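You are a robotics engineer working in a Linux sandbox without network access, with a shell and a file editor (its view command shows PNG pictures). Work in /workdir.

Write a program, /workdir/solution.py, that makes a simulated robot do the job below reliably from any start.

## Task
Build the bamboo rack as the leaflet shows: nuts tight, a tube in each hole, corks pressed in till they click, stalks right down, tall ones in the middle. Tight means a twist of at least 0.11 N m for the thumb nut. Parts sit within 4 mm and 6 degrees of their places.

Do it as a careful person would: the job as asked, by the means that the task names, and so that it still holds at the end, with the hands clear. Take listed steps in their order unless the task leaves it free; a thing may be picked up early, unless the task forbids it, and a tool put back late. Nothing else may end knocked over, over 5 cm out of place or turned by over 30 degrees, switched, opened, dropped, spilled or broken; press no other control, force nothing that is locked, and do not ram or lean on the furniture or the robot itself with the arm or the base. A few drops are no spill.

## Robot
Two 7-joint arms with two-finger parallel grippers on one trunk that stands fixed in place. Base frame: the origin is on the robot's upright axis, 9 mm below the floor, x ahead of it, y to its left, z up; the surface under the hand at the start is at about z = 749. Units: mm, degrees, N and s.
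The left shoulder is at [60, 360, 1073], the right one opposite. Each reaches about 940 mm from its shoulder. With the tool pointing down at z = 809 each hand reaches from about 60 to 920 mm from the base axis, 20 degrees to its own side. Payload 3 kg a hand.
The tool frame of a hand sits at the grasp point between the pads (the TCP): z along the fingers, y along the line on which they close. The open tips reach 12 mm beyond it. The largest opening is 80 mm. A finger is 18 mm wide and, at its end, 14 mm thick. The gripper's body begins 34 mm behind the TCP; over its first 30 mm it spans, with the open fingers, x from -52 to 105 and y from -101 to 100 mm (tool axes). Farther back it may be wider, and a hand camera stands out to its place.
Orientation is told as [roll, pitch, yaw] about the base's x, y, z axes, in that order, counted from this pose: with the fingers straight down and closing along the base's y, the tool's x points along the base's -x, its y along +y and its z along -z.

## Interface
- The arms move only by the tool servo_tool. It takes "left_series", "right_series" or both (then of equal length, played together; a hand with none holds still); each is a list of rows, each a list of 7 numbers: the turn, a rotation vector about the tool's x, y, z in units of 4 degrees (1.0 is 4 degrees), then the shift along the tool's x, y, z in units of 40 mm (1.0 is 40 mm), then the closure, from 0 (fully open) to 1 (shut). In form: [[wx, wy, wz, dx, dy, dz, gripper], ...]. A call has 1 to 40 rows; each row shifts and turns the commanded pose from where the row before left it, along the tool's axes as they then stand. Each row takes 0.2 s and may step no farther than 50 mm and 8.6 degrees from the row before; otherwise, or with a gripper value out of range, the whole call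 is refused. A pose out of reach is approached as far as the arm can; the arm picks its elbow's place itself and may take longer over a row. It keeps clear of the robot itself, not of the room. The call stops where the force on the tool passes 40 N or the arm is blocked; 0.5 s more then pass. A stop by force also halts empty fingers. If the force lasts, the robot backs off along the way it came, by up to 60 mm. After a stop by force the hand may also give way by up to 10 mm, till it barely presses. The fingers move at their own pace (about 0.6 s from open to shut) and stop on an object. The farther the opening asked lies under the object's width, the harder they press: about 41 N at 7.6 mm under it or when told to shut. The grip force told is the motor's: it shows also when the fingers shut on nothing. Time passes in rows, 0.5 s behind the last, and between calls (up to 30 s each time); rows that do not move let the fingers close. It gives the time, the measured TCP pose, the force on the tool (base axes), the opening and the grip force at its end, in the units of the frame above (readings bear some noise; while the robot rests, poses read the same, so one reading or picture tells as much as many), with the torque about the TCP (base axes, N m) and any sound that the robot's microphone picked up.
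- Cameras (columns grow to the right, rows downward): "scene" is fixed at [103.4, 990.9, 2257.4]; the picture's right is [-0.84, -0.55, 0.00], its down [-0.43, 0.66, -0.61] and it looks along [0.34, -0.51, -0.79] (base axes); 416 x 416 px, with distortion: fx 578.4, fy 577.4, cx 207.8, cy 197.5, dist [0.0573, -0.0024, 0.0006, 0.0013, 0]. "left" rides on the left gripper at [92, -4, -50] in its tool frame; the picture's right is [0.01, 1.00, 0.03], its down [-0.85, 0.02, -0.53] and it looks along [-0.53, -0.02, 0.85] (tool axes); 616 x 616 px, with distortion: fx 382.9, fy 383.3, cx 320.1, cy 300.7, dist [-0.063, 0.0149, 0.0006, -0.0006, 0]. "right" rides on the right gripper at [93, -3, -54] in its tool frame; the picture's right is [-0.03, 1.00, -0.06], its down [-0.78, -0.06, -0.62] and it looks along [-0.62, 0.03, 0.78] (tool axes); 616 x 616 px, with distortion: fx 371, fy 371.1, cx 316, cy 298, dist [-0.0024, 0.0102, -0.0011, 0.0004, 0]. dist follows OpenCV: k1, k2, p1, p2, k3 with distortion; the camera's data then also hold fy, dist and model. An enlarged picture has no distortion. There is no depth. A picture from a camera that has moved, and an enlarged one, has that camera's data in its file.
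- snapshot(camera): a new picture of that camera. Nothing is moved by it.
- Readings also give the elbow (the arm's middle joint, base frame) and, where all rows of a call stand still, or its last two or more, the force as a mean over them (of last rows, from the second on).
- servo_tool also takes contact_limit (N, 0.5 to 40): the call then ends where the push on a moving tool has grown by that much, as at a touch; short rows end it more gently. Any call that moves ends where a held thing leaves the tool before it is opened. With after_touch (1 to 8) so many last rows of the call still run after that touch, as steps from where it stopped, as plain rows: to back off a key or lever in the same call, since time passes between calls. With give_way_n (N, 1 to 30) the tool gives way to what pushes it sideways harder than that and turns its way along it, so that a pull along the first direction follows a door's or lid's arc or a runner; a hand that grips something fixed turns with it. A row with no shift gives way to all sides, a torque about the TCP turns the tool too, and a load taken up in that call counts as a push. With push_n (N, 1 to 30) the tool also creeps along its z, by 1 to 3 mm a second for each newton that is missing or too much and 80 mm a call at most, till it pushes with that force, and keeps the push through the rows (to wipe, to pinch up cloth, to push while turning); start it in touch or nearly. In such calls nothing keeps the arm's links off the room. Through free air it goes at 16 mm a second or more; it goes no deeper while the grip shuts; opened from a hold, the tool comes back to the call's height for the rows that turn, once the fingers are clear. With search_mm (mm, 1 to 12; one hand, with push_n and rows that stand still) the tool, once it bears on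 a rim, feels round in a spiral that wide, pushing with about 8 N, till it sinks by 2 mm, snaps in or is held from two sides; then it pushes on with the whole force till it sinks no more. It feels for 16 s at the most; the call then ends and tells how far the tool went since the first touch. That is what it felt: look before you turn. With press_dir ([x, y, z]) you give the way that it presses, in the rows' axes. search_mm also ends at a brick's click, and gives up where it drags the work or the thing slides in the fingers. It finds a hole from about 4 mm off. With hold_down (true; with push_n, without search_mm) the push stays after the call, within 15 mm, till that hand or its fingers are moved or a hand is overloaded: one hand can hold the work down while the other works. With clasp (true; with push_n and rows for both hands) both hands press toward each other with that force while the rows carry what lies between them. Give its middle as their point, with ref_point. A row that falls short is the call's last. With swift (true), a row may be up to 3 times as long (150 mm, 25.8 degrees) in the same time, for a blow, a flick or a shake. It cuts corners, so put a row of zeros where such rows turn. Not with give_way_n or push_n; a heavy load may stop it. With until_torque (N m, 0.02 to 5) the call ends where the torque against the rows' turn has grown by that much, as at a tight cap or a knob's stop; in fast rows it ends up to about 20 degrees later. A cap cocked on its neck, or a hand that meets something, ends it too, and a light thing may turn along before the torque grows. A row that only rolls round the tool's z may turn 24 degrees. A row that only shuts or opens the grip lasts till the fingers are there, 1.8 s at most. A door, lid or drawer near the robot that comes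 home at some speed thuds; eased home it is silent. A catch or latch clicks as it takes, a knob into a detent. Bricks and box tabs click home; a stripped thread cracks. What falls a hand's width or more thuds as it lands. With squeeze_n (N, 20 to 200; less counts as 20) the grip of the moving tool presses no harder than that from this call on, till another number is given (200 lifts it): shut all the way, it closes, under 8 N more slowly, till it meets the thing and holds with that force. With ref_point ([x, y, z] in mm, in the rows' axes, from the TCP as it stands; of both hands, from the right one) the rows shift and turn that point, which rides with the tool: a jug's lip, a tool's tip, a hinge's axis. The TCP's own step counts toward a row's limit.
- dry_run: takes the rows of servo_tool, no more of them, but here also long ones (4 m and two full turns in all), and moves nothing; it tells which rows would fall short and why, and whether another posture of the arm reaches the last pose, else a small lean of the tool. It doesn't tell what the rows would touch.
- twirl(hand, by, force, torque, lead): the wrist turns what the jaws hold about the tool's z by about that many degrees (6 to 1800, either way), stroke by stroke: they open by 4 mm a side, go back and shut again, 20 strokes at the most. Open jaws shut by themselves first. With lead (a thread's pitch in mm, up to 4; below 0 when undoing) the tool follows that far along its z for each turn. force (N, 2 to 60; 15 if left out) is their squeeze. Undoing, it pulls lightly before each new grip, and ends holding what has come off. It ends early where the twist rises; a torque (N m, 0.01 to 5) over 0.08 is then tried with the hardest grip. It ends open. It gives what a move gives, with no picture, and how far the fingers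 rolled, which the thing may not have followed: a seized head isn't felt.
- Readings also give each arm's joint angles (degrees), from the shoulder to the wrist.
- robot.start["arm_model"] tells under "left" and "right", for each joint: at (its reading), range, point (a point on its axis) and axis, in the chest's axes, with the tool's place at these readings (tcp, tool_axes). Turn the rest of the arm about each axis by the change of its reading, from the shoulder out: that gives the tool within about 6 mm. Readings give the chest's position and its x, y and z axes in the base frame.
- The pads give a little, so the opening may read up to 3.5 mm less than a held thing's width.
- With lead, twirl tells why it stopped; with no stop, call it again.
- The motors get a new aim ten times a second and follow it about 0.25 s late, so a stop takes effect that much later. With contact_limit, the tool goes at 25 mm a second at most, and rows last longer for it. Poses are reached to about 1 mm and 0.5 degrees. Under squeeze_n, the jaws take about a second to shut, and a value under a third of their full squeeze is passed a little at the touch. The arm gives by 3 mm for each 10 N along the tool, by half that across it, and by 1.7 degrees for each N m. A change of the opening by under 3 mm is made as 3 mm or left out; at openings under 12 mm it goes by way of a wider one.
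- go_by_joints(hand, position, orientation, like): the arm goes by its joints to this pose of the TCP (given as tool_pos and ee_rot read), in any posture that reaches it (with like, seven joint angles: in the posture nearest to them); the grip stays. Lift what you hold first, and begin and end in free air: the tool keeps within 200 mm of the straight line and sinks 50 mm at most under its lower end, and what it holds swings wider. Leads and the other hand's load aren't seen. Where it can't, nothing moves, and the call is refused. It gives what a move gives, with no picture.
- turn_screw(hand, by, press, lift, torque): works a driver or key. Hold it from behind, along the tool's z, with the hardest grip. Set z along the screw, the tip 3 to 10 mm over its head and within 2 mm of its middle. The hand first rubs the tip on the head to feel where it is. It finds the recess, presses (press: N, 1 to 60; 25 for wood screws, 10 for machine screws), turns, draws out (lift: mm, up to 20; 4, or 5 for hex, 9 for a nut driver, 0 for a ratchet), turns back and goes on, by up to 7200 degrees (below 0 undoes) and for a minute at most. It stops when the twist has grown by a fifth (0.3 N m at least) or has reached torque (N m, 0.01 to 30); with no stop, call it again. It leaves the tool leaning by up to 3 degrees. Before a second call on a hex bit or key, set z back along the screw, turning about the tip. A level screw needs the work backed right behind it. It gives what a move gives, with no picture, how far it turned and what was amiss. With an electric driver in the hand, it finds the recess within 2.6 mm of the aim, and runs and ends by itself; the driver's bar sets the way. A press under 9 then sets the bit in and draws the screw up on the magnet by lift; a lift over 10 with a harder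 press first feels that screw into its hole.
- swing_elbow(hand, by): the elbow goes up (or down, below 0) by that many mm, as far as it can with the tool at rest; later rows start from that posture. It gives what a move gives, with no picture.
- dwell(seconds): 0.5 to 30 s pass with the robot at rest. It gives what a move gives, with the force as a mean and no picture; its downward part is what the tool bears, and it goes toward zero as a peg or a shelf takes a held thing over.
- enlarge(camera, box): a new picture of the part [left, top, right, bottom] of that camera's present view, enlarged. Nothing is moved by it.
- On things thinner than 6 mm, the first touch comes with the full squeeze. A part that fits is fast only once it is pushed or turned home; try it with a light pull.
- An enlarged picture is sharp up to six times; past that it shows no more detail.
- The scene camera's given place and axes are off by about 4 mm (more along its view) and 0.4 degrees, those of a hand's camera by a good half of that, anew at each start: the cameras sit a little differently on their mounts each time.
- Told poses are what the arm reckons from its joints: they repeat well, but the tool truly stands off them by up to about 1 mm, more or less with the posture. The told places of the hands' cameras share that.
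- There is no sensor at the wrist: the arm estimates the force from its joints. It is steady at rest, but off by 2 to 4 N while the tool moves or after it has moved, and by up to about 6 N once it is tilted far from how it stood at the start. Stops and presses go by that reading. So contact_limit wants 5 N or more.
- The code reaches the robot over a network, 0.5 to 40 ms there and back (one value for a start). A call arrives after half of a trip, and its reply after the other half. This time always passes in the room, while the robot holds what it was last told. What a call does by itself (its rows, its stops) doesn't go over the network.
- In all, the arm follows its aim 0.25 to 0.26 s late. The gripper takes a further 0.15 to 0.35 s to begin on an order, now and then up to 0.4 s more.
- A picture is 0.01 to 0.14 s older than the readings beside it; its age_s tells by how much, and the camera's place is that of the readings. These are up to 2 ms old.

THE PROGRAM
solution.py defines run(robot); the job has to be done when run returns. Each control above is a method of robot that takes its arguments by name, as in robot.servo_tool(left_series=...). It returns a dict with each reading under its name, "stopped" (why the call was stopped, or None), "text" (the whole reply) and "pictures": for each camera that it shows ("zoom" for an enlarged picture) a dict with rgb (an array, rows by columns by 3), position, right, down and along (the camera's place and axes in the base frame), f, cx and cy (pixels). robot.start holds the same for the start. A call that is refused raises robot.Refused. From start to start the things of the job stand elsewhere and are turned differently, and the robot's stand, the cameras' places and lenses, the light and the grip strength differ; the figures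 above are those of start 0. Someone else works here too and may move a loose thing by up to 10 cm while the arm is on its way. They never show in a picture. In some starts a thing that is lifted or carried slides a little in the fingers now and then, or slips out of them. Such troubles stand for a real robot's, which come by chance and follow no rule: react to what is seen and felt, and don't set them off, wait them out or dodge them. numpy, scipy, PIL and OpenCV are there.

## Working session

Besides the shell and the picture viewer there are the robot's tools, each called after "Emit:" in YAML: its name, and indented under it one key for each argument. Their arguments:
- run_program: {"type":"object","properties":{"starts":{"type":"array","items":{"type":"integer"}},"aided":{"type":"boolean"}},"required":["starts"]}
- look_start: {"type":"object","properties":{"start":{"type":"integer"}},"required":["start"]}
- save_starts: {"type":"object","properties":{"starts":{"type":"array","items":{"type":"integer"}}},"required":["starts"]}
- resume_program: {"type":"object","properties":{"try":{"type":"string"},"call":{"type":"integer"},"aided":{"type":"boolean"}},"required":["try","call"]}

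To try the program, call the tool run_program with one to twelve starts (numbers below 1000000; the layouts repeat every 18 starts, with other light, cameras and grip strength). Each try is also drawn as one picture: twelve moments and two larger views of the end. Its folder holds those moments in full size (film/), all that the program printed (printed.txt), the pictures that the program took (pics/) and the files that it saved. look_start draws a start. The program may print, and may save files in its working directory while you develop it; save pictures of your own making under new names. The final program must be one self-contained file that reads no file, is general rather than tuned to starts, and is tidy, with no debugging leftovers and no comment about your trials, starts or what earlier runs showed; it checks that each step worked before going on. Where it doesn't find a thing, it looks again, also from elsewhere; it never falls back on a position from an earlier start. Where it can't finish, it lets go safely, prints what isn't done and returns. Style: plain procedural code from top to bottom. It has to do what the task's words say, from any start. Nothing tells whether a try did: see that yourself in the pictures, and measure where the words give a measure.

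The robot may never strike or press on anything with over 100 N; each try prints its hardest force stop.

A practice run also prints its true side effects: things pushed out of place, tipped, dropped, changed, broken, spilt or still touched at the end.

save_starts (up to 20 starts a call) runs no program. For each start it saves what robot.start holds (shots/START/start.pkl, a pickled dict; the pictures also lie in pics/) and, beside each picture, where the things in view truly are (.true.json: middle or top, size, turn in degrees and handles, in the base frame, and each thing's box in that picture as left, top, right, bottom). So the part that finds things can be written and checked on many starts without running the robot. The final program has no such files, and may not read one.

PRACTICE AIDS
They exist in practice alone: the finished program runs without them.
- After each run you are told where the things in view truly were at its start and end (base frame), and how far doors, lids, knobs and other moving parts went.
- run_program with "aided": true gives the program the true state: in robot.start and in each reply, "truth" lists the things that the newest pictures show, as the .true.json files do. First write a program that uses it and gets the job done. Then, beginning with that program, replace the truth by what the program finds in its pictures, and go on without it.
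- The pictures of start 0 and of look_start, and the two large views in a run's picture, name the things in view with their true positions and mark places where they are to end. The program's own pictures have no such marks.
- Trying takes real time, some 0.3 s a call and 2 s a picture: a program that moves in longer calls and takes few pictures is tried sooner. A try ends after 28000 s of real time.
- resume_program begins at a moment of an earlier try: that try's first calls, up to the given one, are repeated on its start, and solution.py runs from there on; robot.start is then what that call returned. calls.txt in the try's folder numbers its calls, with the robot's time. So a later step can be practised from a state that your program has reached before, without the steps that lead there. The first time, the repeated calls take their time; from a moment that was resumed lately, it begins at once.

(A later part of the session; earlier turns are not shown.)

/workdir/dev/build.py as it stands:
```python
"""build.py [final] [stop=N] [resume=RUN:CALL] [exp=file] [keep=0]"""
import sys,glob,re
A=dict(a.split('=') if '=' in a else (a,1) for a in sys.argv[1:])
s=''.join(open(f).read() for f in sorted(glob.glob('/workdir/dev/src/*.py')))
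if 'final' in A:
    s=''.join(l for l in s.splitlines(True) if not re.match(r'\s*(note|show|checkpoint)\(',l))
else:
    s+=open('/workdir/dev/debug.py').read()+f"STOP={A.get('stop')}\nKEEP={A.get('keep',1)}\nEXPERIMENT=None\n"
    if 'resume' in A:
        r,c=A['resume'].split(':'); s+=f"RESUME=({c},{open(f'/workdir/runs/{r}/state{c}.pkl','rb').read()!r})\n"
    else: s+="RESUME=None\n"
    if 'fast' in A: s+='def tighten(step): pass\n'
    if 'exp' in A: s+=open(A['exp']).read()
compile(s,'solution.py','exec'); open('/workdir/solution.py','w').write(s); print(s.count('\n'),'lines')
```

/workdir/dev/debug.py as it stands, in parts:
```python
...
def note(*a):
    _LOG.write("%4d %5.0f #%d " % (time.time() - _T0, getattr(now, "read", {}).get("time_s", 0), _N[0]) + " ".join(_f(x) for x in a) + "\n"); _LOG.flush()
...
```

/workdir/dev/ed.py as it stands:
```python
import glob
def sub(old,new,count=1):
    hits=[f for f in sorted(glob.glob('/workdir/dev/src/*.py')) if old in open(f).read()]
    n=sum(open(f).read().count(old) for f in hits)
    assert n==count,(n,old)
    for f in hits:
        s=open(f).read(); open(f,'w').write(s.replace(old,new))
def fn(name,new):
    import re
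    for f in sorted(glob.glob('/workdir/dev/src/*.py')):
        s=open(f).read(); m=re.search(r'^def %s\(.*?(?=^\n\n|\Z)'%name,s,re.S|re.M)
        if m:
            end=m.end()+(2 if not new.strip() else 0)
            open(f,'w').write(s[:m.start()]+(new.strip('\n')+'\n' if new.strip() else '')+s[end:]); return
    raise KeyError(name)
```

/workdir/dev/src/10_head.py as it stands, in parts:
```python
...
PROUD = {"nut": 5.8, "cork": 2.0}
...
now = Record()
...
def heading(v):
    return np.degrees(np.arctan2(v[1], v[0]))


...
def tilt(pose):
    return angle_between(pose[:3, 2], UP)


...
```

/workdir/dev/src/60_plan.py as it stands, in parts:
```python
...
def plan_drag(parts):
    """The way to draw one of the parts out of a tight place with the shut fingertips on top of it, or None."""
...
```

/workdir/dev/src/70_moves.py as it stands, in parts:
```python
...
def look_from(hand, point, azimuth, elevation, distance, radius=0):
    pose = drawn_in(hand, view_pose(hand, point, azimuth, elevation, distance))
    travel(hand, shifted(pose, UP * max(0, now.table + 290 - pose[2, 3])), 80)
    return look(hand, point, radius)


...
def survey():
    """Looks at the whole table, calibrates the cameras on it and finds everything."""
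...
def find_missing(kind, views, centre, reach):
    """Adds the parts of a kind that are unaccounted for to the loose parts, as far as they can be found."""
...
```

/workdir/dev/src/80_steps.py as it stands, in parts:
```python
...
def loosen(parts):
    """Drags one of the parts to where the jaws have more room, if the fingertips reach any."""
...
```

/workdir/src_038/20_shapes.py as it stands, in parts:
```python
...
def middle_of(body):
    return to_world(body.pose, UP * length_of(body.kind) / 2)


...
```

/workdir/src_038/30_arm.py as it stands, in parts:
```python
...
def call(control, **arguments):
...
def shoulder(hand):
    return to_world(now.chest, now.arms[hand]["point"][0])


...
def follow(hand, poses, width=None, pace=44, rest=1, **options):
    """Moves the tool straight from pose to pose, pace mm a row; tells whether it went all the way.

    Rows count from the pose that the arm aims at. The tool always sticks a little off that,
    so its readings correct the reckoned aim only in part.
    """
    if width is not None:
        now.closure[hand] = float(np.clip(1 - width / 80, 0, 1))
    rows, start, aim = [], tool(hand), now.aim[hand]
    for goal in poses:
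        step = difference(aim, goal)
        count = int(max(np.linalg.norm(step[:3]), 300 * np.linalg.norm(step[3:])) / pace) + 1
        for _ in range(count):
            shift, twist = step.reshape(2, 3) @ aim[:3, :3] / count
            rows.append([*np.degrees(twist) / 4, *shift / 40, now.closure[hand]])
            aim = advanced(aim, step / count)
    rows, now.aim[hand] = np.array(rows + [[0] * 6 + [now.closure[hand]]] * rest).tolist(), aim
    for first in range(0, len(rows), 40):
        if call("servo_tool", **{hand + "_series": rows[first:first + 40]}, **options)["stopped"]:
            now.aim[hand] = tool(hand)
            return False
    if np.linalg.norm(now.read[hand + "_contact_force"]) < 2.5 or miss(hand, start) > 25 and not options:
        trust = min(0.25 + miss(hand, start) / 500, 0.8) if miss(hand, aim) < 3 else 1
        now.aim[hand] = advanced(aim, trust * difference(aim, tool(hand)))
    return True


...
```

```bash
cd /workdir/dev; cat /workdir/runs/044_start41/printed.txt; tail -32 /workdir/runs/044_start41/log.txt | cut -c1-260; echo; grep -B9 "slipped out" /workdir/runs/043_start1/log.txt | cut -c1-230
```

```text
 720   980 #495 ===== [[tube 75 12]]
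 723   980 #495 plan tube right lean -45 [-2.26 0 83.5] pick <[620 35 752.6] z[0 0.71 -0.71] x89> 40 8.98 put <[748 156 832.7] z[0.12 0.7 -0.71] x-100> 40 12 True
       987 #496 . servo l 18 [] -> [380.6 519.9 1150.9] e[0.6 -0.1 0.9] F[-1.8 0.2 1.5] w39.6 
       988 #497 . servo l 4 [] -> [380.8 520.1 1150.5] e[0.8 0.1 0.5] F[0.1 0.7 0.9] w39.6 
       993 #498 . servo r 21 [] -> [619.3 -3.1 792.2] e[-0.7 0.8 0.7] F[0.1 -0.5 0.5] w80.0 
       994 #499 . servo r 4 [] -> [619.5 -3.9 790.7] e[-0.5 -0 -0.8] F[0.3 0.4 -0.6] w40.0 
 732   994 #500 sighted tube 0.93 [0.56 0.99 -0.34 0 0 0]
 732   994 #500 pic 4 pick
       995 #501 . servo r 2 [] -> [620.4 11.6 776.2] e[-0.3 0.3 -0.8] F[0.4 -1 0.7] w40.0 
       998 #502 . servo r 10 [[contact_limit 8]] -> [620.6 35.7 752.6] e[-0.1 -0.3 0.3] F[1 -2.4 2.1] w39.9 
       999 #503 . servo r 2 [[squeeze_n 200]] -> [620.1 36 752.6] e[-0.6 -0 0.3] F[1.4 -2.6 3] w25.3 
      1001 #504 . servo r 5 [] -> [619.4 36.3 800.1] e[-0.7 0.3 -0.5] F[1.1 -0.4 -2.1] w25.3 
      1010 #505 . servo r 40 [] -> [699.1 108.8 951.7] e[-48.9 -47.2 1.6] F[0.7 -2.6 -0.6] w25.3 
      1015 #506 . servo r 24 [] -> [747.9 156.3 949.2] e[-0.1 0.3 -0.9] F[0.2 -1 -0.7] w25.3 
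      1016 #507 . servo r 4 [] -> [748.1 156.3 908.2] e[0.1 0.3 -0] F[0.6 -0.2 1.1] w25.3 
 755  1016 #508 watch left 136 5.98 <[587.3 249.7 992.8] z[0.41 -0.23 -0.88] x149>
      1019 #509 . servo l 11 [] -> [586.1 249.2 991.9] e[-1.2 -0.5 -0.9] F[-2.6 1 1.1] w39.6 
      1020 #510 . servo l 4 [] -> [587 249.8 992.6] e[-0.3 0.1 -0.2] F[-2.6 0.9 0.2] w79.6 
 761  1020 #511 registered True 0.58 [1 -1]
 761  1020 #511 measured 0.54 [0.03 0.26 0.77 -0.16 -0.2 0.16] rack 0.6 [-0.28 0.57 -0.25 0.1] host 0.79 [-0.1 -0.34 0.18]
 761  1020 #511 pic 5 align
 761  1020 #511 error [0.99 -1.2 -12.7 -0.45 -0.28 -0]
      1022 #512 . servo r 2 [] -> [748.8 155.4 902.3] e[0.1 -0.4 0.7] F[0.2 -1.2 -0.6] w25.3 
      1027 #513 . servo r 21 [[contact_limit 9]] -> [749.3 155.3 831.7] e[0.6 -0.5 0.9] F[-0.2 -1.1 1.8] w25.3 
 768  1027 #513 inserted [0.61 -0.46 -0.31 -0 -0 -0]
      1028 #514 . servo r 2 [] -> [749.4 155.4 830.7] e[0.5 -0.2 -0.5] F[-0.7 -0.3 0.5] w40.4 
      1029 #515 . servo r 4 [] -> [741.8 116.6 870.3] e[-0.8 -0.6 0.6] F[1 -0.4 0.2] w40.4 
 773  1029 #517 registered True 0.59 [0.5 0]
 773  1029 #517 in place [tube 75 12] 0.76 [0.59 -0.35 -1.14 0.11 0.37 -0]
 773  1029 #517 pic 6 check
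 773  1029 #517 ===== [[cork -75 99.4] [cork -25 99.4] [cork 25 99.4] [cork 75 99.4]]
 773  1029 #517 END

 563   597 #282 plan sleeve left lean 75 [8.87 0 40.8] pick <[550.2 219.9 764.1] z[-0.06 -0.25 -0.97] x77> 27.7 11.9 put <[719.7 -49.3 810.6] z[0.95 0.17 -0.26] x10> 27.7 10.7 True
       608 #283 . servo l 23 [] -> [553.1 235.5 817.5] e[-0.3 1.9 0.3] F[1.4 -1.2 0.8] w80.0 
       609 #284 . servo l 4 [] -> [553.5 233.2 817.4] e[0.1 -0.4 0.2] F[0.8 -0.3 0] w27.6 
 572   609 #285 sighted sleeve 0.8 [-0.3 -1.01 -0.11 -0 0 0]
 572   609 #285 pic 5 pick
       610 #286 . servo l 2 [] -> [551.6 228.1 797.2] e[-0.3 0.5 -0.6] F[0.9 0.1 0.9] w27.6 
       612 #287 . servo l 10 [[contact_limit 8]] -> [549.6 219.3 764] e[-0.3 0.4 0.1] F[1.7 0.6 0.1] w27.6 
       614 #288 . servo l 2 [[squeeze_n 200]] -> [550 218.4 764.1] e[0.2 -0.6 0.1] F[1.8 -1.3 0.4] w12.2 
       615 #289 . servo l 5 [] -> [550 218.4 812] e[0 0 -0.1] F[-0.1 -1.8 0.5] w0.0 stopped in row 5 (left hand): the held thing left the tool; the commanded pose is now the measured one
 577   615 #289 SETBACK the sleeve slipped out
--
       742 #347 . servo r 7 [] -> [544.6 194.9 1129.2] e[0.9 -0.5 0.9] F[-1.2 -0.1 0.4] w79.8 
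       744 #348 . go_by r 0 [[position [545 195.6 1128.3]] [orientation [-0 -15.2 91.1]] [like [45.9 27.4 0.72 75.1 11.2 66.9 -48]]] -> [544.2 195.8 1128.2] e[-0.2 0.8 -0.8] F[1 1.4 0.3] w79.8 
       747 #349 . servo r 11 [] -> [546.3 196.7 817.2] e[1.3 1.1 -0] F[-0.6 0.4 1.1] w28.2 
 749   747 #350 sighted sleeve 0.87 [-0.23 -1.15 -0.34 0 0 -0]
 749   747 #350 pic 9 pick
       748 #351 . servo r 2 [] -> [544.2 199.5 798.5] e[-0.5 -0.2 0.9] F[0.7 0.8 0.9] w28.2 
       751 #352 . servo r 10 [[contact_limit 8]] -> [544.3 209.5 763.6] e[-0.2 0.7 -0.2] F[-0.6 1 1.5] w28.2 
       752 #353 . servo r 2 [[squeeze_n 200]] -> [544.3 209.5 763.7] e[-0.1 0.4 -0] F[-0.7 1.3 1.5] w12.2 
       754 #354 . servo r 5 [] -> [544.1 209.1 811.5] e[-0.2 -0.4 -0.2] F[-0.7 0.8 1.4] w0.0 stopped in row 5 (right hand): the held thing left the tool; the commanded pose is now the measured one
 755   754 #354 SETBACK the sleeve slipped out
```

```bash
cd /workdir/dev; ls /workdir/runs/044_start41/ /workdir/runs/042_start41 | head -90 | tr '\n' ' '; grep -v " \. " /workdir/runs/044_start41/log.txt | head -20 | cut -c1-200; grep -A8 " drag " /workdir/runs/044_start41/log.txt | cut -c1-200;  python3 -c "
import cv2,glob,numpy as np
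a=cv2.imread(sorted(glob.glob('/workdir/runs/044_start41/d*check.jpg'))[-1]); b=cv2.imread(sorted(glob.glob('/workdir/runs/044_start41/d*stock.jpg'))[0])
cv2.imwrite('/workdir/view/m.png',np.hstack([a,b[:,:616]]))"
```

```text
/workdir/runs/042_start41: calls.txt d001.pkl d001_survey.jpg d002.pkl d002_pick.jpg d003.pkl d003_pick.jpg d004.pkl d004_align.jpg d005.pkl d005_check.jpg d006.pkl d006_pick.jpg d007.pkl d007_check.jpg d008.pkl d008_stock.jpg d009.pkl d009_pick.jpg d010.pkl d010_align.jpg d011.pkl d011_check.jpg d012.pkl d012_pick.jpg d013.pkl d013_align.jpg d014.pkl d014_check.jpg d015.pkl d015_pick.jpg d016.pkl d016_check.jpg d017.pkl d017_check.jpg d018.pkl d018_stock.jpg d019.pkl d019_pick.jpg d020.pkl d020_align.jpg d021.pkl d021_check.jpg d022.pkl d022_pick.jpg d023.pkl d023_align.jpg d024.pkl d024_check.jpg d025.pkl d025_pick.jpg d026.pkl d026_check.jpg d027.pkl d027_check.jpg d028.pkl d028_check.jpg d029.pkl d029_check.jpg d030.pkl d030_stock.jpg d031.pkl d031_pick.jpg d032.pkl d032_align.jpg d033.pkl d033_check.jpg d034.pkl d034_pick.jpg d035.pkl d035_align.jpg d036.pkl d036_check.jpg d037.pkl d037_pick.jpg d038.pkl d038_align.jpg d039.pkl d039_check.jpg d040.pkl d040_pick.jpg d041.pkl d041_check.jpg d042.pkl d042_stock.jpg d043.pkl d043_stock.jpg d044.pkl d044_stock.jpg  575   848 #440 ===== [[tube 75 12]]
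 597   874 #456 drifted 0.69 [-28.4 37.1 54.4 87 -29.2 71.1 -55.8] [12.8 25.2 0.12 88.5 2.03 65.7 -72.9]
 608   890 #463 drifted 258.8 [-25.2 47.3 51.8 49.5 -37 97.7 96.3] [15 6.73 -0.01 116.6 -0.64 54.8 15.4]
 630   917 #482 rack 0.82 <[714.9 222.6 737.5] z[0 0 1] x-62>
 632   917 #482 in place [tube 75 12] 0.04 [-0.05 -0.47 -2.59 -0.17 0.08 0]
 632   917 #482 pic 1 check
 635   917 #482 stock [[tall stalk <[827.8 -242.3 746.8] z[0 0 1] x0> 0.71] [tall stalk <[830 -126.7 747.2] z[0.01 -0.01 1] x0> 0.72] [short stalk <[811.4 -194.6 746.5] z[0 -0.01 1] x0> 0.65] [short s
 636   917 #482 pic 2 stock
 636   917 #482 ===== [[tube 75 12]]
 674   917 #482 plan tube left lean 135 [9.71 0 44.2] pick <[858.4 596.8 759.6] z[0.7 -0.03 -0.72] x-2> 40 11.3 put <[618.3 74.4 759.9] z[0.12 -0.71 -0.7] x-99> 40 15.3 False
 697   956 #485 sighted tube 0.88 [0.64 0.88 -0.38 -0 0 -0.01]
 697   956 #485 pic 3 pick
 720   980 #495 ===== [[tube 75 12]]
 723   980 #495 plan tube right lean -45 [-2.26 0 83.5] pick <[620 35 752.6] z[0 0.71 -0.71] x89> 40 8.98 put <[748 156 832.7] z[0.12 0.7 -0.71] x-100> 40 12 True
 732   994 #500 sighted tube 0.93 [0.56 0.99 -0.34 0 0 0]
 732   994 #500 pic 4 pick
 755  1016 #508 watch left 136 5.98 <[587.3 249.7 992.8] z[0.41 -0.23 -0.88] x149>
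 761  1020 #511 registered True 0.58 [1 -1]
 761  1020 #511 measured 0.54 [0.03 0.26 0.77 -0.16 -0.2 0.16] rack 0.6 [-0.28 0.57 -0.25 0.1] host 0.79 [-0.1 -0.34 0.18]
 761  1020 #511 pic 5 align
```

View /workdir/view/m.png

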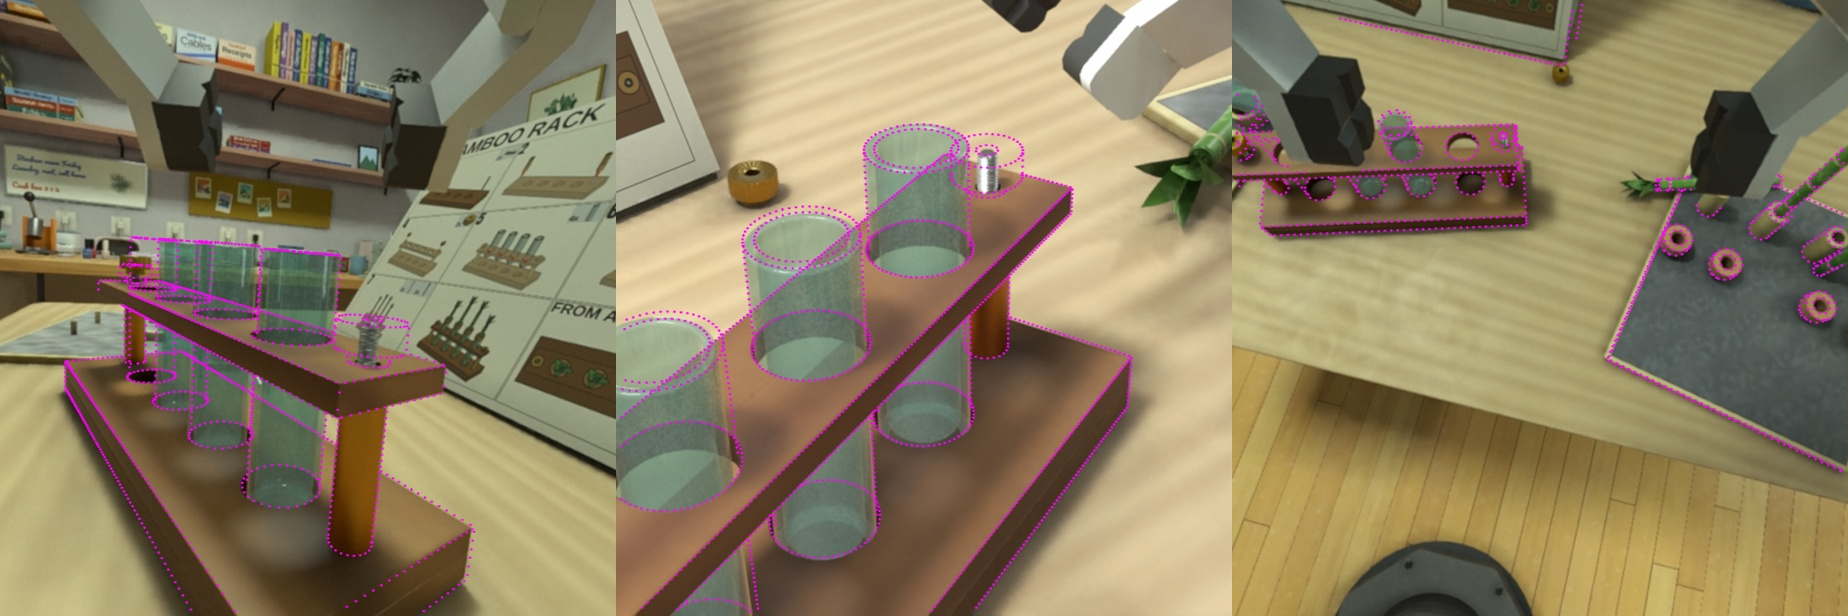

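```bash
cd /workdir/dev; sed -n 1,34p /workdir/runs/044_start41/log.txt | cut -c1-330; cd ../runs; grep -h drifted 03[89]*/log.txt 04*/log.txt | awk '$5>15' | cut -c1-120; grep -c drifted 03[89]*/log.txt | tr '\n' ' '
```

```text
 575   848 #440 ===== [[tube 75 12]]
       853 #441 . servo r 26 [] -> [605 201.2 1031.2] e[-1.1 0.1 0.3] F[0.4 -0.5 -0.3] w80.0 
       855 #442 . servo r 4 [] -> [606.5 201 1031] e[0.4 -0.1 0.1] F[0.8 -0.4 0.6] w80.0 
       856 #444 . servo r 5 [] -> [617.6 37.5 1055] e[-0.1 1.5 0.7] F[0.5 -0.7 1] w80.0 
       858 #445 . servo r 4 [] -> [618 35 1053.2] e[0.3 -1 -1.1] F[1.5 0.1 -1.1] w80.0 
       861 #447 . servo r 13 [] -> [669.6 50 1040.3] e[-0.1 -0.7 -0.3] F[-0.5 0.3 -0.2] w80.0 
       862 #448 . servo r 4 [] -> [669.5 50 1039.8] e[-0.2 -0.7 -0.8] F[-0.1 0.4 -0.3] w80.0 
       865 #450 . servo r 9 [] -> [572.3 -75.6 1040.8] e[0.7 -1.1 0.4] F[0.3 1.2 -0.3] w80.0 
       866 #451 . servo r 4 [] -> [571.2 -74.4 1041.1] e[-0.4 0.1 0.7] F[-0.5 0.8 -0.7] w80.0 
       869 #453 . servo r 6 [] -> [700.4 -146.3 1054.4] e[0.4 0.4 1] F[0 0.4 -2.3] w80.0 
       871 #454 . servo r 4 [] -> [699.9 -146.1 1053.4] e[-0.1 0.6 0] F[0.7 0.2 -1.4] w80.0 
       874 #456 . servo r 14 [] -> [725.6 -202.1 1038.8] e[-0.1 0.3 -0.6] F[0.7 1.7 0.2] w80.0 
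 597   874 #456 drifted 0.69 [-28.4 37.1 54.4 87 -29.2 71.1 -55.8] [12.8 25.2 0.12 88.5 2.03 65.7 -72.9]
       876 #457 . servo r 3 [] -> [725.7 -202.1 1117.3] e[0.1 0 -0] F[-0.2 1 0] w80.0 
       878 #458 . go_by r 0 [[position [725.7 -202.4 1117.3]] [orientation [-0 -2 85]] [like [12.7 23.4 0.1 79.7 1.92 76.2 -72.6]]] -> [725.4 -202.9 1116.9] e[-0.2 -0.8 -0.4] F[-0.1 0.2 -1] w80.0 
       880 #459 . servo r 5 [] -> [726.2 -202.5 1039.9] e[0.5 -0.1 0.5] F[0.3 0.4 -0.1] w80.0 
       884 #461 . servo r 15 [] -> [379.4 -519 1149.2] e[-0.6 1 -0.8] F[1.5 -0.6 1.6] w80.0 
       885 #462 . servo r 4 [] -> [380.1 -519.9 1150.1] e[0.1 0.1 0.1] F[1 0.6 0.1] w80.0 
       890 #463 . servo l 23 [] -> [785.9 375.9 1142.9] e[165.2 165 111.6] F[-3 0.6 1.5] w79.6 
 608   890 #463 drifted 258.8 [-25.2 47.3 51.8 49.5 -37 97.7 96.3] [15 6.73 -0.01 116.6 -0.64 54.8 15.4]
       891 #464 . servo l 2 [] -> [786.2 376.4 1142.5] e[0.3 0.5 -0.4] F[-1.9 -0.4 1.6] w79.6 
       894 #465 . go_by l 0 [[position [620.7 210.9 1117.3]] [orientation [0 -2 -0]] [like [15 2.74 -0 108.7 -0.57 66.7 15.2]]] -> [621 211 1117] e[-164.9 -164.9 -25.9] F[-0.7 1.1 1.4] w79.6 
       895 #466 . servo l 5 [] -> [619.8 210.6 1031.6] e[-0.9 -0.3 0.3] F[-1.8 3 0.1] w79.6 
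       897 #468 . servo l 5 [] -> [739.3 298.5 1054.4] e[-0.3 0.2 0] F[-0.6 0.7 1.8] w79.6 
       898 #469 . servo l 4 [] -> [739.2 298.2 1054.9] e[-0.4 -0.1 0.5] F[-0.6 0.2 0.8] w79.6 
       902 #471 . servo l 13 [] -> [667.9 374.8 1041.1] e[-0 -0.2 0.1] F[-1.5 1.7 1.5] w79.6 
       903 #472 . servo l 4 [] -> [668.2 375 1040.9] e[0.3 -0 -0.1] F[-1.7 1.5 1] w79.6 
       906 #474 . servo l 9 [] -> [572.2 501.8 1041.1] e[0.1 0.9 0.3] F[-2.7 1 0.3] w79.6 
       907 #475 . servo l 4 [] -> [571.3 500.8 1041.1] e[-0.8 -0.1 0.3] F[-2.2 1.2 1.3] w79.6 
       910 #477 . servo l 6 [] -> [708.1 535.7 1053.5] e[-1.1 0.4 0.1] F[-0.7 1.2 1.3] w79.6 
       912 #478 . servo l 4 [] -> [709.6 534.7 1053.3] e[0.4 -0.6 -0.1] F[-1.4 0.9 0.2] w79.6 
       915 #480 . servo l 14 [] -> [728.6 625.9 1040.4] e[0.6 -0.2 0.7] F[-2.7 2.3 3.2] w79.6 
       917 #481 . servo l 4 [] -> [728.5 626 1039.9] e[0.5 -0.1 0.2] F[-1.7 1.8 0.8] w79.6 
 630   917 #482 rack 0.82 <[714.9 222.6 737.5] z[0 0 1] x-62>
1960  1451 #633 drifted 618.9 [51.3 38.4 -0.7 105.2 -97.4 84.3 -36] [-26.6 -36.7 -0 141.6 0.01 75.1 -26.6]
1508  1009 #391 drifted 577.3 [16.4 59.2 -52 74.7 89.6 38.4 119] [15.8 16.3 1.93 117 60.8 49.9 64.9]
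1874  1450 #865 drifted 318.3 [-8.5 47.1 14.4 63.8 52.5 71.6 76.8] [18.6 47.4 4.3 60.2 52.8 95.6 66.1]
 608   890 #463 drifted 258.8 [-25.2 47.3 51.8 49.5 -37 97.7 96.3] [15 6.73 -0.01 116.6 -0.64 54.8 15.4]
038_start73/log.txt:3 038_start80/log.txt:2 038_start81/log.txt:3 039_start105/log.txt:4 039_start106/log.txt:4 039_start82/log.txt:7 039_start83/log.txt:2 039_start84/log.txt:2 039_start89/log.txt:3 039_start90/log.txt:6 039_start92/log.txt:2 039_start95/log.txt:7 039_start97/log.txt:5 
```

```bash
cd /workdir/runs; for p in "drifted 618.9" "drifted 577.3" "drifted 318.3"; do f=$(grep -l "$p" 0[34]*/log.txt); echo "== $f"; grep -B4 -A3 "$p" $f | cut -c1-420; done
```

```text
== 039_start90/log.txt
      1445 #630 . servo r 10 [[contact_limit 8]] -> [824.2 -104.4 769.7] e[-0.3 -0.5 0.3] F[2.2 0 1.7] w32.0 
      1448 #631 . servo r 2 [[squeeze_n 20]] -> [824.6 -104.1 771.1] e[0.1 -0.2 1.7] F[0.1 -0.2 2.6] w10.4 
      1450 #632 . servo r 5 [] -> [824.7 -105.1 818.4] e[0.1 -1 -0.7] F[3.3 -0.8 -0.6] w10.4 
      1451 #633 . servo l 31 [] -> [617 -11.2 938.7] e[237 -531.2 -211.3] F[-2 0.1 0.2] w25.6 left hand out of reach, approached as far as the arm can: row 3 (row 3: the arm would meet the other arm; short by 25.0 mm and 0.0 degrees)
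1960  1451 #633 drifted 618.9 [51.3 38.4 -0.7 105.2 -97.4 84.3 -36] [-26.6 -36.7 -0 141.6 0.01 75.1 -26.6]
      1452 #634 . servo l 6 [] -> [616.9 -11.3 938.5] e[-0.1 -0.1 -190.8] F[-2 0.2 0.2] w25.6 left hand out of reach, approached as far as the arm can: row 1 (row 1: the arm would meet the other arm; short by 38.0 mm and 0.0 degrees)
      1455 #635 . go_by l 0 [[position [380 520 1150]] [orientation [0 0 -0]] [like [-26.6 -36.7 -0 141.6 0.01 75.1 -26.6]]] -> [379 519.9 1150.2] e[-237.9 531.2 211.7] F[-1.7 -0.9 -0.9] w25.6 
      1457 #636 . servo l 4 [] -> [381 519.9 1150.2] e[1 -0.1 0.2] F[-1.9 -2.3 -0.3] w25.6 
== 039_start95/log.txt
      1002 #388 . servo l 5 [] -> [866.6 616.6 801.8] e[-0.1 0.5 0.4] F[-3 1.7 -1.4] w25.4 
      1007 #389 . servo l 40 [] -> [865.7 611.6 977.7] e[245.7 523.4 0] F[-4.1 1.6 -3] w25.4 left hand out of reach, approached as far as the arm can: row 17 (row 17: joint 7 at its end (1 is at the shoulder); short by 7.0 mm and 3.0 degrees)
      1008 #390 . servo l 40 [] -> [865 610.9 977.4] e[245 522.7 -0.3] F[-3.5 1.6 -1.6] w25.4 left hand out of reach, approached as far as the arm can: row 1 (row 1: joint 7 at its end (1 is at the shoulder); short by 6.0 mm and 3.0 degrees)
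      1009 #391 . servo l 21 [] -> [865 611 977.3] e[245 522.8 -0.4] F[-3.6 1.4 -1.7] w25.4 left hand out of reach, approached as far as the arm can: row 1 (row 1: joint 7 at its end (1 is at the shoulder); short by 8.0 mm and 4.0 degrees)
1508  1009 #391 drifted 577.3 [16.4 59.2 -52 74.7 89.6 38.4 119] [15.8 16.3 1.93 117 60.8 49.9 64.9]
      1010 #392 . servo l 5 [] -> [865.2 610.8 981.6] e[0.2 -0.2 -135.8] F[-4.9 1.3 -1.4] w25.4 left hand out of reach, approached as far as the arm can: row 1 (row 1: joint 7 at its end (1 is at the shoulder); short by 31.0 mm and 0.0 degrees)
      1012 #393 . go_by l 0 [[position [620 88.2 1117.4]] [orientation [0 45 90]] [like [15.5 5.83 0.63 111.7 51.6 60 79.8]]] -> [619.5 88 1117.7] e[-245.5 -523 0.3] F[3.8 1.7 -0.6] w25.4 
      1015 #394 . servo l 12 [] -> [620.3 87.3 777.4] e[0.3 -0.9 -0.3] F[2.8 0.3 -1.5] w25.4 
== 042_start29/log.txt
1870  1446 #862 SABOTAGE stalk 3 14 <[848.8 -235.6 871.8] z[-0.01 0 1] x-99>
      1448 #863 . servo r 4 [] -> [847.9 -238.5 1055.6] e[0.3 -0.2 0] F[0.2 2.1 -4.5] w20.9 
      1449 #864 . servo r 3 [] -> [835 -201.8 1055.4] e[0.2 0.4 -0.2] F[-0.1 1.4 -2.8] w20.9 
      1450 #865 . servo r 2 [] -> [835.2 -202.1 1055.4] e[0.3 -0 -0.1] F[0 1.4 -2.4] w20.3 
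1874  1450 #865 drifted 318.3 [-8.5 47.1 14.4 63.8 52.5 71.6 76.8] [18.6 47.4 4.3 60.2 52.8 95.6 66.1]
      1452 #866 . servo r 3 [] -> [835 -201.9 1118.5] e[-0.2 0.2 0.2] F[-0.8 1.6 -4] w20.3 
      1453 #867 . go_by r 0 [[position [652.3 58.5 1118.3]] [orientation [0 60 -50]] [like [18.3 46.2 4.38 54.1 53.5 100.1 71.9]]] -> [651.8 58.6 1118.6] e[-183.3 260.6 0.2] F[-0.8 2.1 -3.4] w20.3 
      1454 #868 . servo r 5 [] -> [653 58.6 1030.9] e[0.7 0.1 -0.4] F[0.5 -0.7 -1.9] w14.0 stopped in row 5 (right hand): the held thing left the tool; the commanded pose is now the measured one
```

```bash
cd /workdir/runs; grep -h "out of reach, app" 03*/log.txt 04*/log.txt | cut -c1-330 | sed 's/hand out of reach, approached as far as the arm can//' | head -20
```

```text
      1526 #789 . servo r 4 [] -> [675.8 -115.8 885.3] e[-7.8 4.7 -1.9] F[-3.3 0.2 1.8] w25.5 right : row 3 (row 3: the arm is stretched; short by 9.0 mm and 0.0 degrees)
      1113 #508 . servo r 4 [] -> [676.7 -160.4 882.8] e[-8.2 5.5 -0.6] F[-1.1 -1.3 -5.1] w25.8 right : row 3 (row 3: the arm is stretched; short by 10.0 mm and 0.0 degrees)
      1206 #518 . servo r 4 [] -> [693.2 -55 935.1] e[-3.8 2.6 -1.9] F[-0.4 3.1 -0.6] w26.0 right : row 3 (row 3: the arm is stretched; short by 6.0 mm and 0.0 degrees)
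      1249 #517 . servo r 4 [] -> [687.3 -30 944.5] e[-6.3 3.3 -4] F[-0.4 0.7 -0.1] w25.9 right : row 3 (row 3: the arm is stretched; short by 8.0 mm and 0.0 degrees)
      1451 #633 . servo l 31 [] -> [617 -11.2 938.7] e[237 -531.2 -211.3] F[-2 0.1 0.2] w25.6 left : row 3 (row 3: the arm would meet the other arm; short by 25.0 mm and 0.0 degrees)
      1452 #634 . servo l 6 [] -> [616.9 -11.3 938.5] e[-0.1 -0.1 -190.8] F[-2 0.2 0.2] w25.6 left : row 1 (row 1: the arm would meet the other arm; short by 38.0 mm and 0.0 degrees)
      1007 #389 . servo l 40 [] -> [865.7 611.6 977.7] e[245.7 523.4 0] F[-4.1 1.6 -3] w25.4 left : row 17 (row 17: joint 7 at its end (1 is at the shoulder); short by 7.0 mm and 3.0 degrees)
      1008 #390 . servo l 40 [] -> [865 610.9 977.4] e[245 522.7 -0.3] F[-3.5 1.6 -1.6] w25.4 left : row 1 (row 1: joint 7 at its end (1 is at the shoulder); short by 6.0 mm and 3.0 degrees)
      1009 #391 . servo l 21 [] -> [865 611 977.3] e[245 522.8 -0.4] F[-3.6 1.4 -1.7] w25.4 left : row 1 (row 1: joint 7 at its end (1 is at the shoulder); short by 8.0 mm and 4.0 degrees)
      1010 #392 . servo l 5 [] -> [865.2 610.8 981.6] e[0.2 -0.2 -135.8] F[-4.9 1.3 -1.4] w25.4 left : row 1 (row 1: joint 7 at its end (1 is at the shoulder); short by 31.0 mm and 0.0 degrees)
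       646 #338 . servo l 4 [] -> [605.2 515.1 835.3] e[-4.1 -5.1 0.2] F[-4.4 1.2 0.6] w42.1 left : row 3 (row 3: the arm is stretched; short by 7.0 mm and 0.0 degrees)
       189 #94 . servo r 3 [] -> [617.2 34.6 1095.5] e[-0.9 -1.4 -21.8] F[-0.9 0.4 -0.9] w80.0 right : row 2 (row 2: the arm is stretched; short by 21.0 mm and 0.0 degrees)
      1085 #571 . servo r 3 [] -> [616.5 35.3 1096.5] e[-1.3 -1.4 -20.8] F[0.9 0.3 -1] w80.0 right : row 2 (row 2: the arm is stretched; short by 22.0 mm and 0.0 degrees)
      1162 #615 . servo r 3 [] -> [616.5 35.4 1095.3] e[-1.1 -0.6 -22] F[1.7 0 -2] w80.0 right : row 2 (row 2: the arm is stretched; short by 22.0 mm and 0.0 degrees)
      1239 #659 . servo r 3 [] -> [617.1 34.8 1095.2] e[-0.9 -0.8 -22.1] F[-0.7 0.4 -1.9] w80.0 right : row 2 (row 2: the arm is stretched; short by 22.0 mm and 0.0 degrees)
      1314 #701 . servo r 3 [] -> [616.8 35.3 1095.7] e[-1.3 0 -21.6] F[-0.1 0.5 -1.6] w80.0 right : row 2 (row 2: the arm is stretched; short by 21.0 mm and 0.0 degrees)
      1393 #747 . servo r 3 [] -> [617.7 34.6 1095.7] e[-0.4 -0.8 -21.6] F[-0.4 0.4 -1.1] w80.0 right : row 2 (row 2: the arm is stretched; short by 22.0 mm and 0.0 degrees)
```

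```bash
cd /workdir/dev; cat > _e.py <<'EOF'
from ed import *
sub('''        if call("servo_tool", **{hand + "_series": rows[first:first + 40]}, **options)["stopped"]:
''','''        reply = call("servo_tool", **{hand + "_series": rows[first:first + 40]}, **options)
        if reply["stopped"] or "out of reach" in reply["text"]:
''')
EOF
python3 _e.py
cat > _x.py <<'EOF'

def build():
    survey()
    chosen = []
    for kind in ("tube", "short stalk", "tall stalk", "cork", "nut"):
        chosen += [p for p in now.parts if p.kind == kind and (kind in PROUD or tilt(p.pose) > 60)][:1]
    for p in chosen:
        plan = plan_drag([p])
        if not plan: note("NOPLAN", p.kind); continue
        loosen([p]); now.vain = []
        hand = plan.hand; point = middle_of(p) + plan.pull / 2
        views = [look_from(hand, point, heading(point - shoulder(hand)) + a, e, 400) for a, e in ((-65, 55), (0, 48), (0, 85), (65, 55))]
        n = len(now.parts); find_missing(p.kind, views, point, (140, 140))
        note("DRAGGED", p.kind, p.pose, plan.pull, [(middle_of(q) - middle_of(p), tilt(q.pose)) for q in now.parts[n:]])
EOF
python3 build.py exp=_x.py
```

```text
2187 lines
```

Emit:
run_program:
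  starts: [41,95,2]
  aided: true

```text
start 41: the program ran to its end; ended at 214 s after 99 calls; force stops 0; side effects: none; picture: runs/045_start41/film.png
truly, at the start (base frame, mm): rack base middle [743.0, 208.0, 781.0], turned -62.0 degrees; brass sleeve middle [708.0, 503.0, 768.0], turned 7.0 degrees; brass sleeve middle [540.0, 405.0, 768.0], turned 169.0 degrees; tube rail middle [650.0, 494.0, 759.0], turned -92.0 degrees; glass tube middle [859.0, 592.0, 750.0], turned 87.0 degrees; glass tube middle [735.0, 519.0, 792.0], turned 61.0 degrees; glass tube middle [819.0, 537.0, 784.0], turned 44.0 degrees; glass tube middle [831.0, 475.0, 784.0], turned 1.0 degrees; short bamboo stalk middle [846.0, -55.0, 752.0], turned -151.0 degrees; tall bamboo stalk middle [831.0, -127.0, 846.0], turned 30.0 degrees; tall bamboo stalk middle [828.0, -243.0, 846.0], turned 62.0 degrees; short bamboo stalk middle [811.0, -195.0, 830.0], turned -112.0 degrees; thumb nut middle [685.0, -35.0, 751.0], turned -138.0 degrees; thumb nut middle [675.0, -181.0, 751.0], turned 30.0 degrees; cork middle [775.0, -50.0, 755.0], turned 95.0 degrees; cork middle [772.0, -102.0, 755.0], turned 60.0 degrees
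truly, at the end (base frame, mm): rack base middle [743.0, 208.0, 781.0], turned -62.0 degrees; brass sleeve middle [708.0, 503.0, 768.0], turned 7.0 degrees; brass sleeve middle [540.0, 405.0, 768.0], turned 169.0 degrees; tube rail middle [650.0, 494.0, 759.0], turned -92.0 degrees; glass tube middle [855.0, 607.0, 751.0], turned 88.0 degrees; glass tube middle [735.0, 519.0, 792.0], turned 61.0 degrees; glass tube middle [819.0, 537.0, 784.0], turned 44.0 degrees; glass tube middle [831.0, 475.0, 784.0], turned 1.0 degrees; short bamboo stalk middle [849.0, -53.0, 752.0], turned -152.0 degrees; tall bamboo stalk middle [831.0, -127.0, 846.0], turned 30.0 degrees; tall bamboo stalk middle [827.0, -242.0, 846.0], turned 62.0 degrees; short bamboo stalk middle [811.0, -195.0, 830.0], turned -112.0 degrees; thumb nut middle [685.0, -35.0, 751.0], turned -138.0 degrees; thumb nut middle [695.0, -146.0, 751.0], turned 30.0 degrees; cork middle [775.0, -50.0, 755.0], turned 95.0 degrees; cork middle [774.0, -101.0, 755.0], turned 62.0 degrees

start 95: the program ran to its end; ended at 173 s after 80 calls; force stops 0; side effects: none; picture: runs/045_start95/film.png
truly, at the start (base frame, mm): rack base middle [743.0, 208.0, 781.0], turned -62.0 degrees; brass sleeve middle [708.0, 503.0, 768.0], turned 7.0 degrees; brass sleeve middle [540.0, 405.0, 768.0], turned 169.0 degrees; tube rail middle [650.0, 494.0, 759.0], turned -92.0 degrees; glass tube middle [859.0, 593.0, 750.0], turned 87.0 degrees; glass tube middle [735.0, 519.0, 792.0], turned 61.0 degrees; glass tube middle [819.0, 537.0, 784.0], turned 44.0 degrees; glass tube middle [831.0, 475.0, 784.0], turned 1.0 degrees; short bamboo stalk middle [846.0, -54.0, 752.0], turned -151.0 degrees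; tall bamboo stalk middle [831.0, -127.0, 846.0], turned 31.0 degrees; tall bamboo stalk middle [828.0, -243.0, 846.0], turned 62.0 degrees; short bamboo stalk middle [811.0, -195.0, 830.0], turned -112.0 degrees; thumb nut middle [685.0, -35.0, 751.0], turned -138.0 degrees; thumb nut middle [675.0, -181.0, 751.0], turned 30.0 degrees; cork middle [775.0, -50.0, 755.0], turned 95.0 degrees; cork middle [772.0, -102.0, 755.0], turned 60.0 degrees
truly, at the end (base frame, mm): rack base middle [743.0, 208.0, 781.0], turned -62.0 degrees; brass sleeve middle [708.0, 503.0, 768.0], turned 7.0 degrees; brass sleeve middle [540.0, 405.0, 768.0], turned 169.0 degrees; tube rail middle [650.0, 494.0, 759.0], turned -92.0 degrees; glass tube middle [855.0, 604.0, 751.0], turned 87.0 degrees; glass tube middle [735.0, 519.0, 792.0], turned 61.0 degrees; glass tube middle [819.0, 537.0, 784.0], turned 44.0 degrees; glass tube middle [831.0, 475.0, 784.0], turned 1.0 degrees; short bamboo stalk middle [850.0, -52.0, 752.0], turned -152.0 degrees; tall bamboo stalk middle [831.0, -127.0, 846.0], turned 31.0 degrees; tall bamboo stalk middle [827.0, -242.0, 846.0], turned 62.0 degrees; short bamboo stalk middle [811.0, -195.0, 830.0], turned -112.0 degrees; thumb nut middle [685.0, -35.0, 751.0], turned -138.0 degrees; thumb nut middle [695.0, -143.0, 751.0], turned 30.0 degrees; cork middle [775.0, -50.0, 755.0], turned 95.0 degrees; cork middle [772.0, -102.0, 755.0], turned 60.0 degrees

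start 2: the program ran to its end; ended at 245 s after 116 calls; force stops 0; side effects: none; picture: runs/045_start2/film.png
truly, at the start (base frame, mm): rack base middle [732.0, -4.0, 789.0], turned -134.0 degrees; brass sleeve middle [693.0, 196.0, 775.0], turned 107.0 degrees; brass sleeve middle [786.0, 385.0, 775.0], turned -28.0 degrees; tube rail middle [812.0, 274.0, 765.0], turned -105.0 degrees; glass tube middle [931.0, 437.0, 756.0], turned 166.0 degrees; glass tube middle [960.0, 319.0, 800.0], turned 46.0 degrees; glass tube middle [890.0, 221.0, 800.0], turned -30.0 degrees; glass tube middle [837.0, 159.0, 800.0], turned 106.0 degrees; short bamboo stalk middle [768.0, -240.0, 841.0], turned -109.0 degrees; tall bamboo stalk middle [672.0, -221.0, 757.0], turned 39.0 degrees; tall bamboo stalk middle [711.0, -463.0, 758.0], turned -161.0 degrees; short bamboo stalk middle [745.0, -408.0, 841.0], turned -13.0 degrees; thumb nut middle [594.0, -285.0, 757.0], turned 38.0 degrees; thumb nut middle [534.0, -331.0, 749.0], turned -17.0 degrees; cork middle [727.0, -257.0, 761.0], turned 168.0 degrees; cork middle [661.0, -274.0, 761.0], turned 68.0 degrees
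truly, at the end (base frame, mm): rack base middle [732.0, -4.0, 789.0], turned -134.0 degrees; brass sleeve middle [693.0, 196.0, 775.0], turned 107.0 degrees; brass sleeve middle [786.0, 385.0, 775.0], turned -28.0 degrees; tube rail middle [812.0, 274.0, 765.0], turned -105.0 degrees; glass tube middle [931.0, 444.0, 756.0], turned 164.0 degrees; glass tube middle [960.0, 319.0, 800.0], turned 46.0 degrees; glass tube middle [890.0, 221.0, 800.0], turned -30.0 degrees; glass tube middle [837.0, 159.0, 800.0], turned 106.0 degrees; short bamboo stalk middle [768.0, -240.0, 840.0], turned -109.0 degrees; tall bamboo stalk middle [672.0, -221.0, 757.0], turned 39.0 degrees; tall bamboo stalk middle [711.0, -463.0, 758.0], turned -162.0 degrees; short bamboo stalk middle [745.0, -408.0, 840.0], turned -13.0 degrees; thumb nut middle [587.0, -329.0, 757.0], turned 38.0 degrees; thumb nut middle [534.0, -331.0, 749.0], turned -17.0 degrees; cork middle [727.0, -257.0, 761.0], turned 168.0 degrees; cork middle [638.0, -252.0, 761.0], turned 69.0 degrees
```

```bash
cd /workdir/runs; for f in 045*/log.txt; do echo $f; grep -E "DRAGGED|NOPLAN|contact_limit 5|Traceback|Error" $f | cut -c1-200; done
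```

```text
045_start2/log.txt
       106 #50 . servo l 9 [[contact_limit 5]] -> [926.6 440.1 782.9] e[0.3 0.2 2.4] F[0 -0.3 4.7] w0.0 
 160   130 #63 DRAGGED tube <[918.8 390.2 756.1] z[0.26 0.96 -0.02] x-14> [-7.81 44.3 0] [[[-0.12 5.44 0.48] 90.4]]
       145 #67 . servo r 9 [[contact_limit 5]] -> [709.3 -468.9 779.5] e[0.2 0.2 -0.2] F[0.9 0.8 -0.6] w0.0 
 191   167 #80 DRAGGED tall stalk <[748.8 -563.1 748.1] z[-0.35 0.93 0.09] x18> [-45 0 0] [[[-0.02 -0.38 0.61] 84.9]]
       184 #84 . servo r 9 [[contact_limit 5]] -> [661.7 -274 783.5] e[0.4 0.7 3.7] F[1.1 0.5 -0.6] w0.0 stopped in row 8 (right hand): CONTACT
 234   204 #97 DRAGGED cork <[661.3 -274.7 750.8] z[0 0 1] x0> [-34.5 28.9 0] [[[-23.2 22.5 0.07] 0]]
       222 #101 . servo r 9 [[contact_limit 5]] -> [592.9 -285.1 778.3] e[0.1 0.3 3.4] F[-0.8 0.2 -1.8] w0.0 stopped in row 8 (right hand): CONTACT
 277   245 #116 DRAGGED nut <[594.4 -285.4 750.5] z[0 0 1] x0> [-7.81 -44.3 0] [[[-7.03 -44 -0.08] 0]]
045_start41/log.txt
       110 #50 . servo l 9 [[contact_limit 5]] -> [855 596.5 777.2] e[0.6 0.6 3.5] F[-3.9 -0.5 3.4] w0.0 stopped in row 8 (left hand): CONTACT
 163   134 #63 DRAGGED tube <[812.6 594 750.2] z[1 -0.04 -0.01] x52> [-7.81 44.3 0] [[[-4.16 15.1 -0.37] 90.3]]
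 164   134 #63 NOPLAN short stalk
       152 #67 . servo r 9 [[contact_limit 5]] -> [773.2 -101.3 779.5] e[0 0.7 3.7] F[-0.3 -0.2 2.3] w0.0 stopped in row 6 (right hand): CONTACT
 205   176 #82 DRAGGED cork <[771.5 -102 745.1] z[0 0 1] x0> [-42.3 -15.4 0] [[[2.6 1.1 0.1] 0]]
       194 #86 . servo r 9 [[contact_limit 5]] -> [675.6 -181.3 769.5] e[0.7 -0.1 4.3] F[0 0.3 0.7] w0.0 stopped in row 9 (right hand): CONTACT
 250   214 #99 DRAGGED nut <[674.9 -181.2 744.3] z[0 0 1] x0> [22.5 39 0] [[[20 34.9 1.21] 0]]
045_start95/log.txt
       110 #50 . servo l 9 [[contact_limit 5]] -> [854.2 597.9 776.5] e[0.7 0.7 2.6] F[0.6 0.4 0.4] w0.0 stopped in row 9 (left hand): CONTACT
 165   133 #63 DRAGGED tube <[811.7 595.5 749.7] z[1 -0.05 0.01] x102> [-7.81 44.3 0] [[[-3.45 12 -0.71] 90.4]]
 165   133 #63 NOPLAN short stalk
 166   133 #63 NOPLAN cork
       153 #67 . servo r 9 [[contact_limit 5]] -> [675.5 -180.4 770.1] e[0.2 -0.1 5.6] F[1.1 -0.2 0.3] w0.0 stopped in row 7 (right hand): CONTACT
 211   173 #80 DRAGGED nut <[675.3 -180.3 743.6] z[0 0 1] x0> [22.5 39 0] [[[20.6 37.8 0.75] 0]]
```

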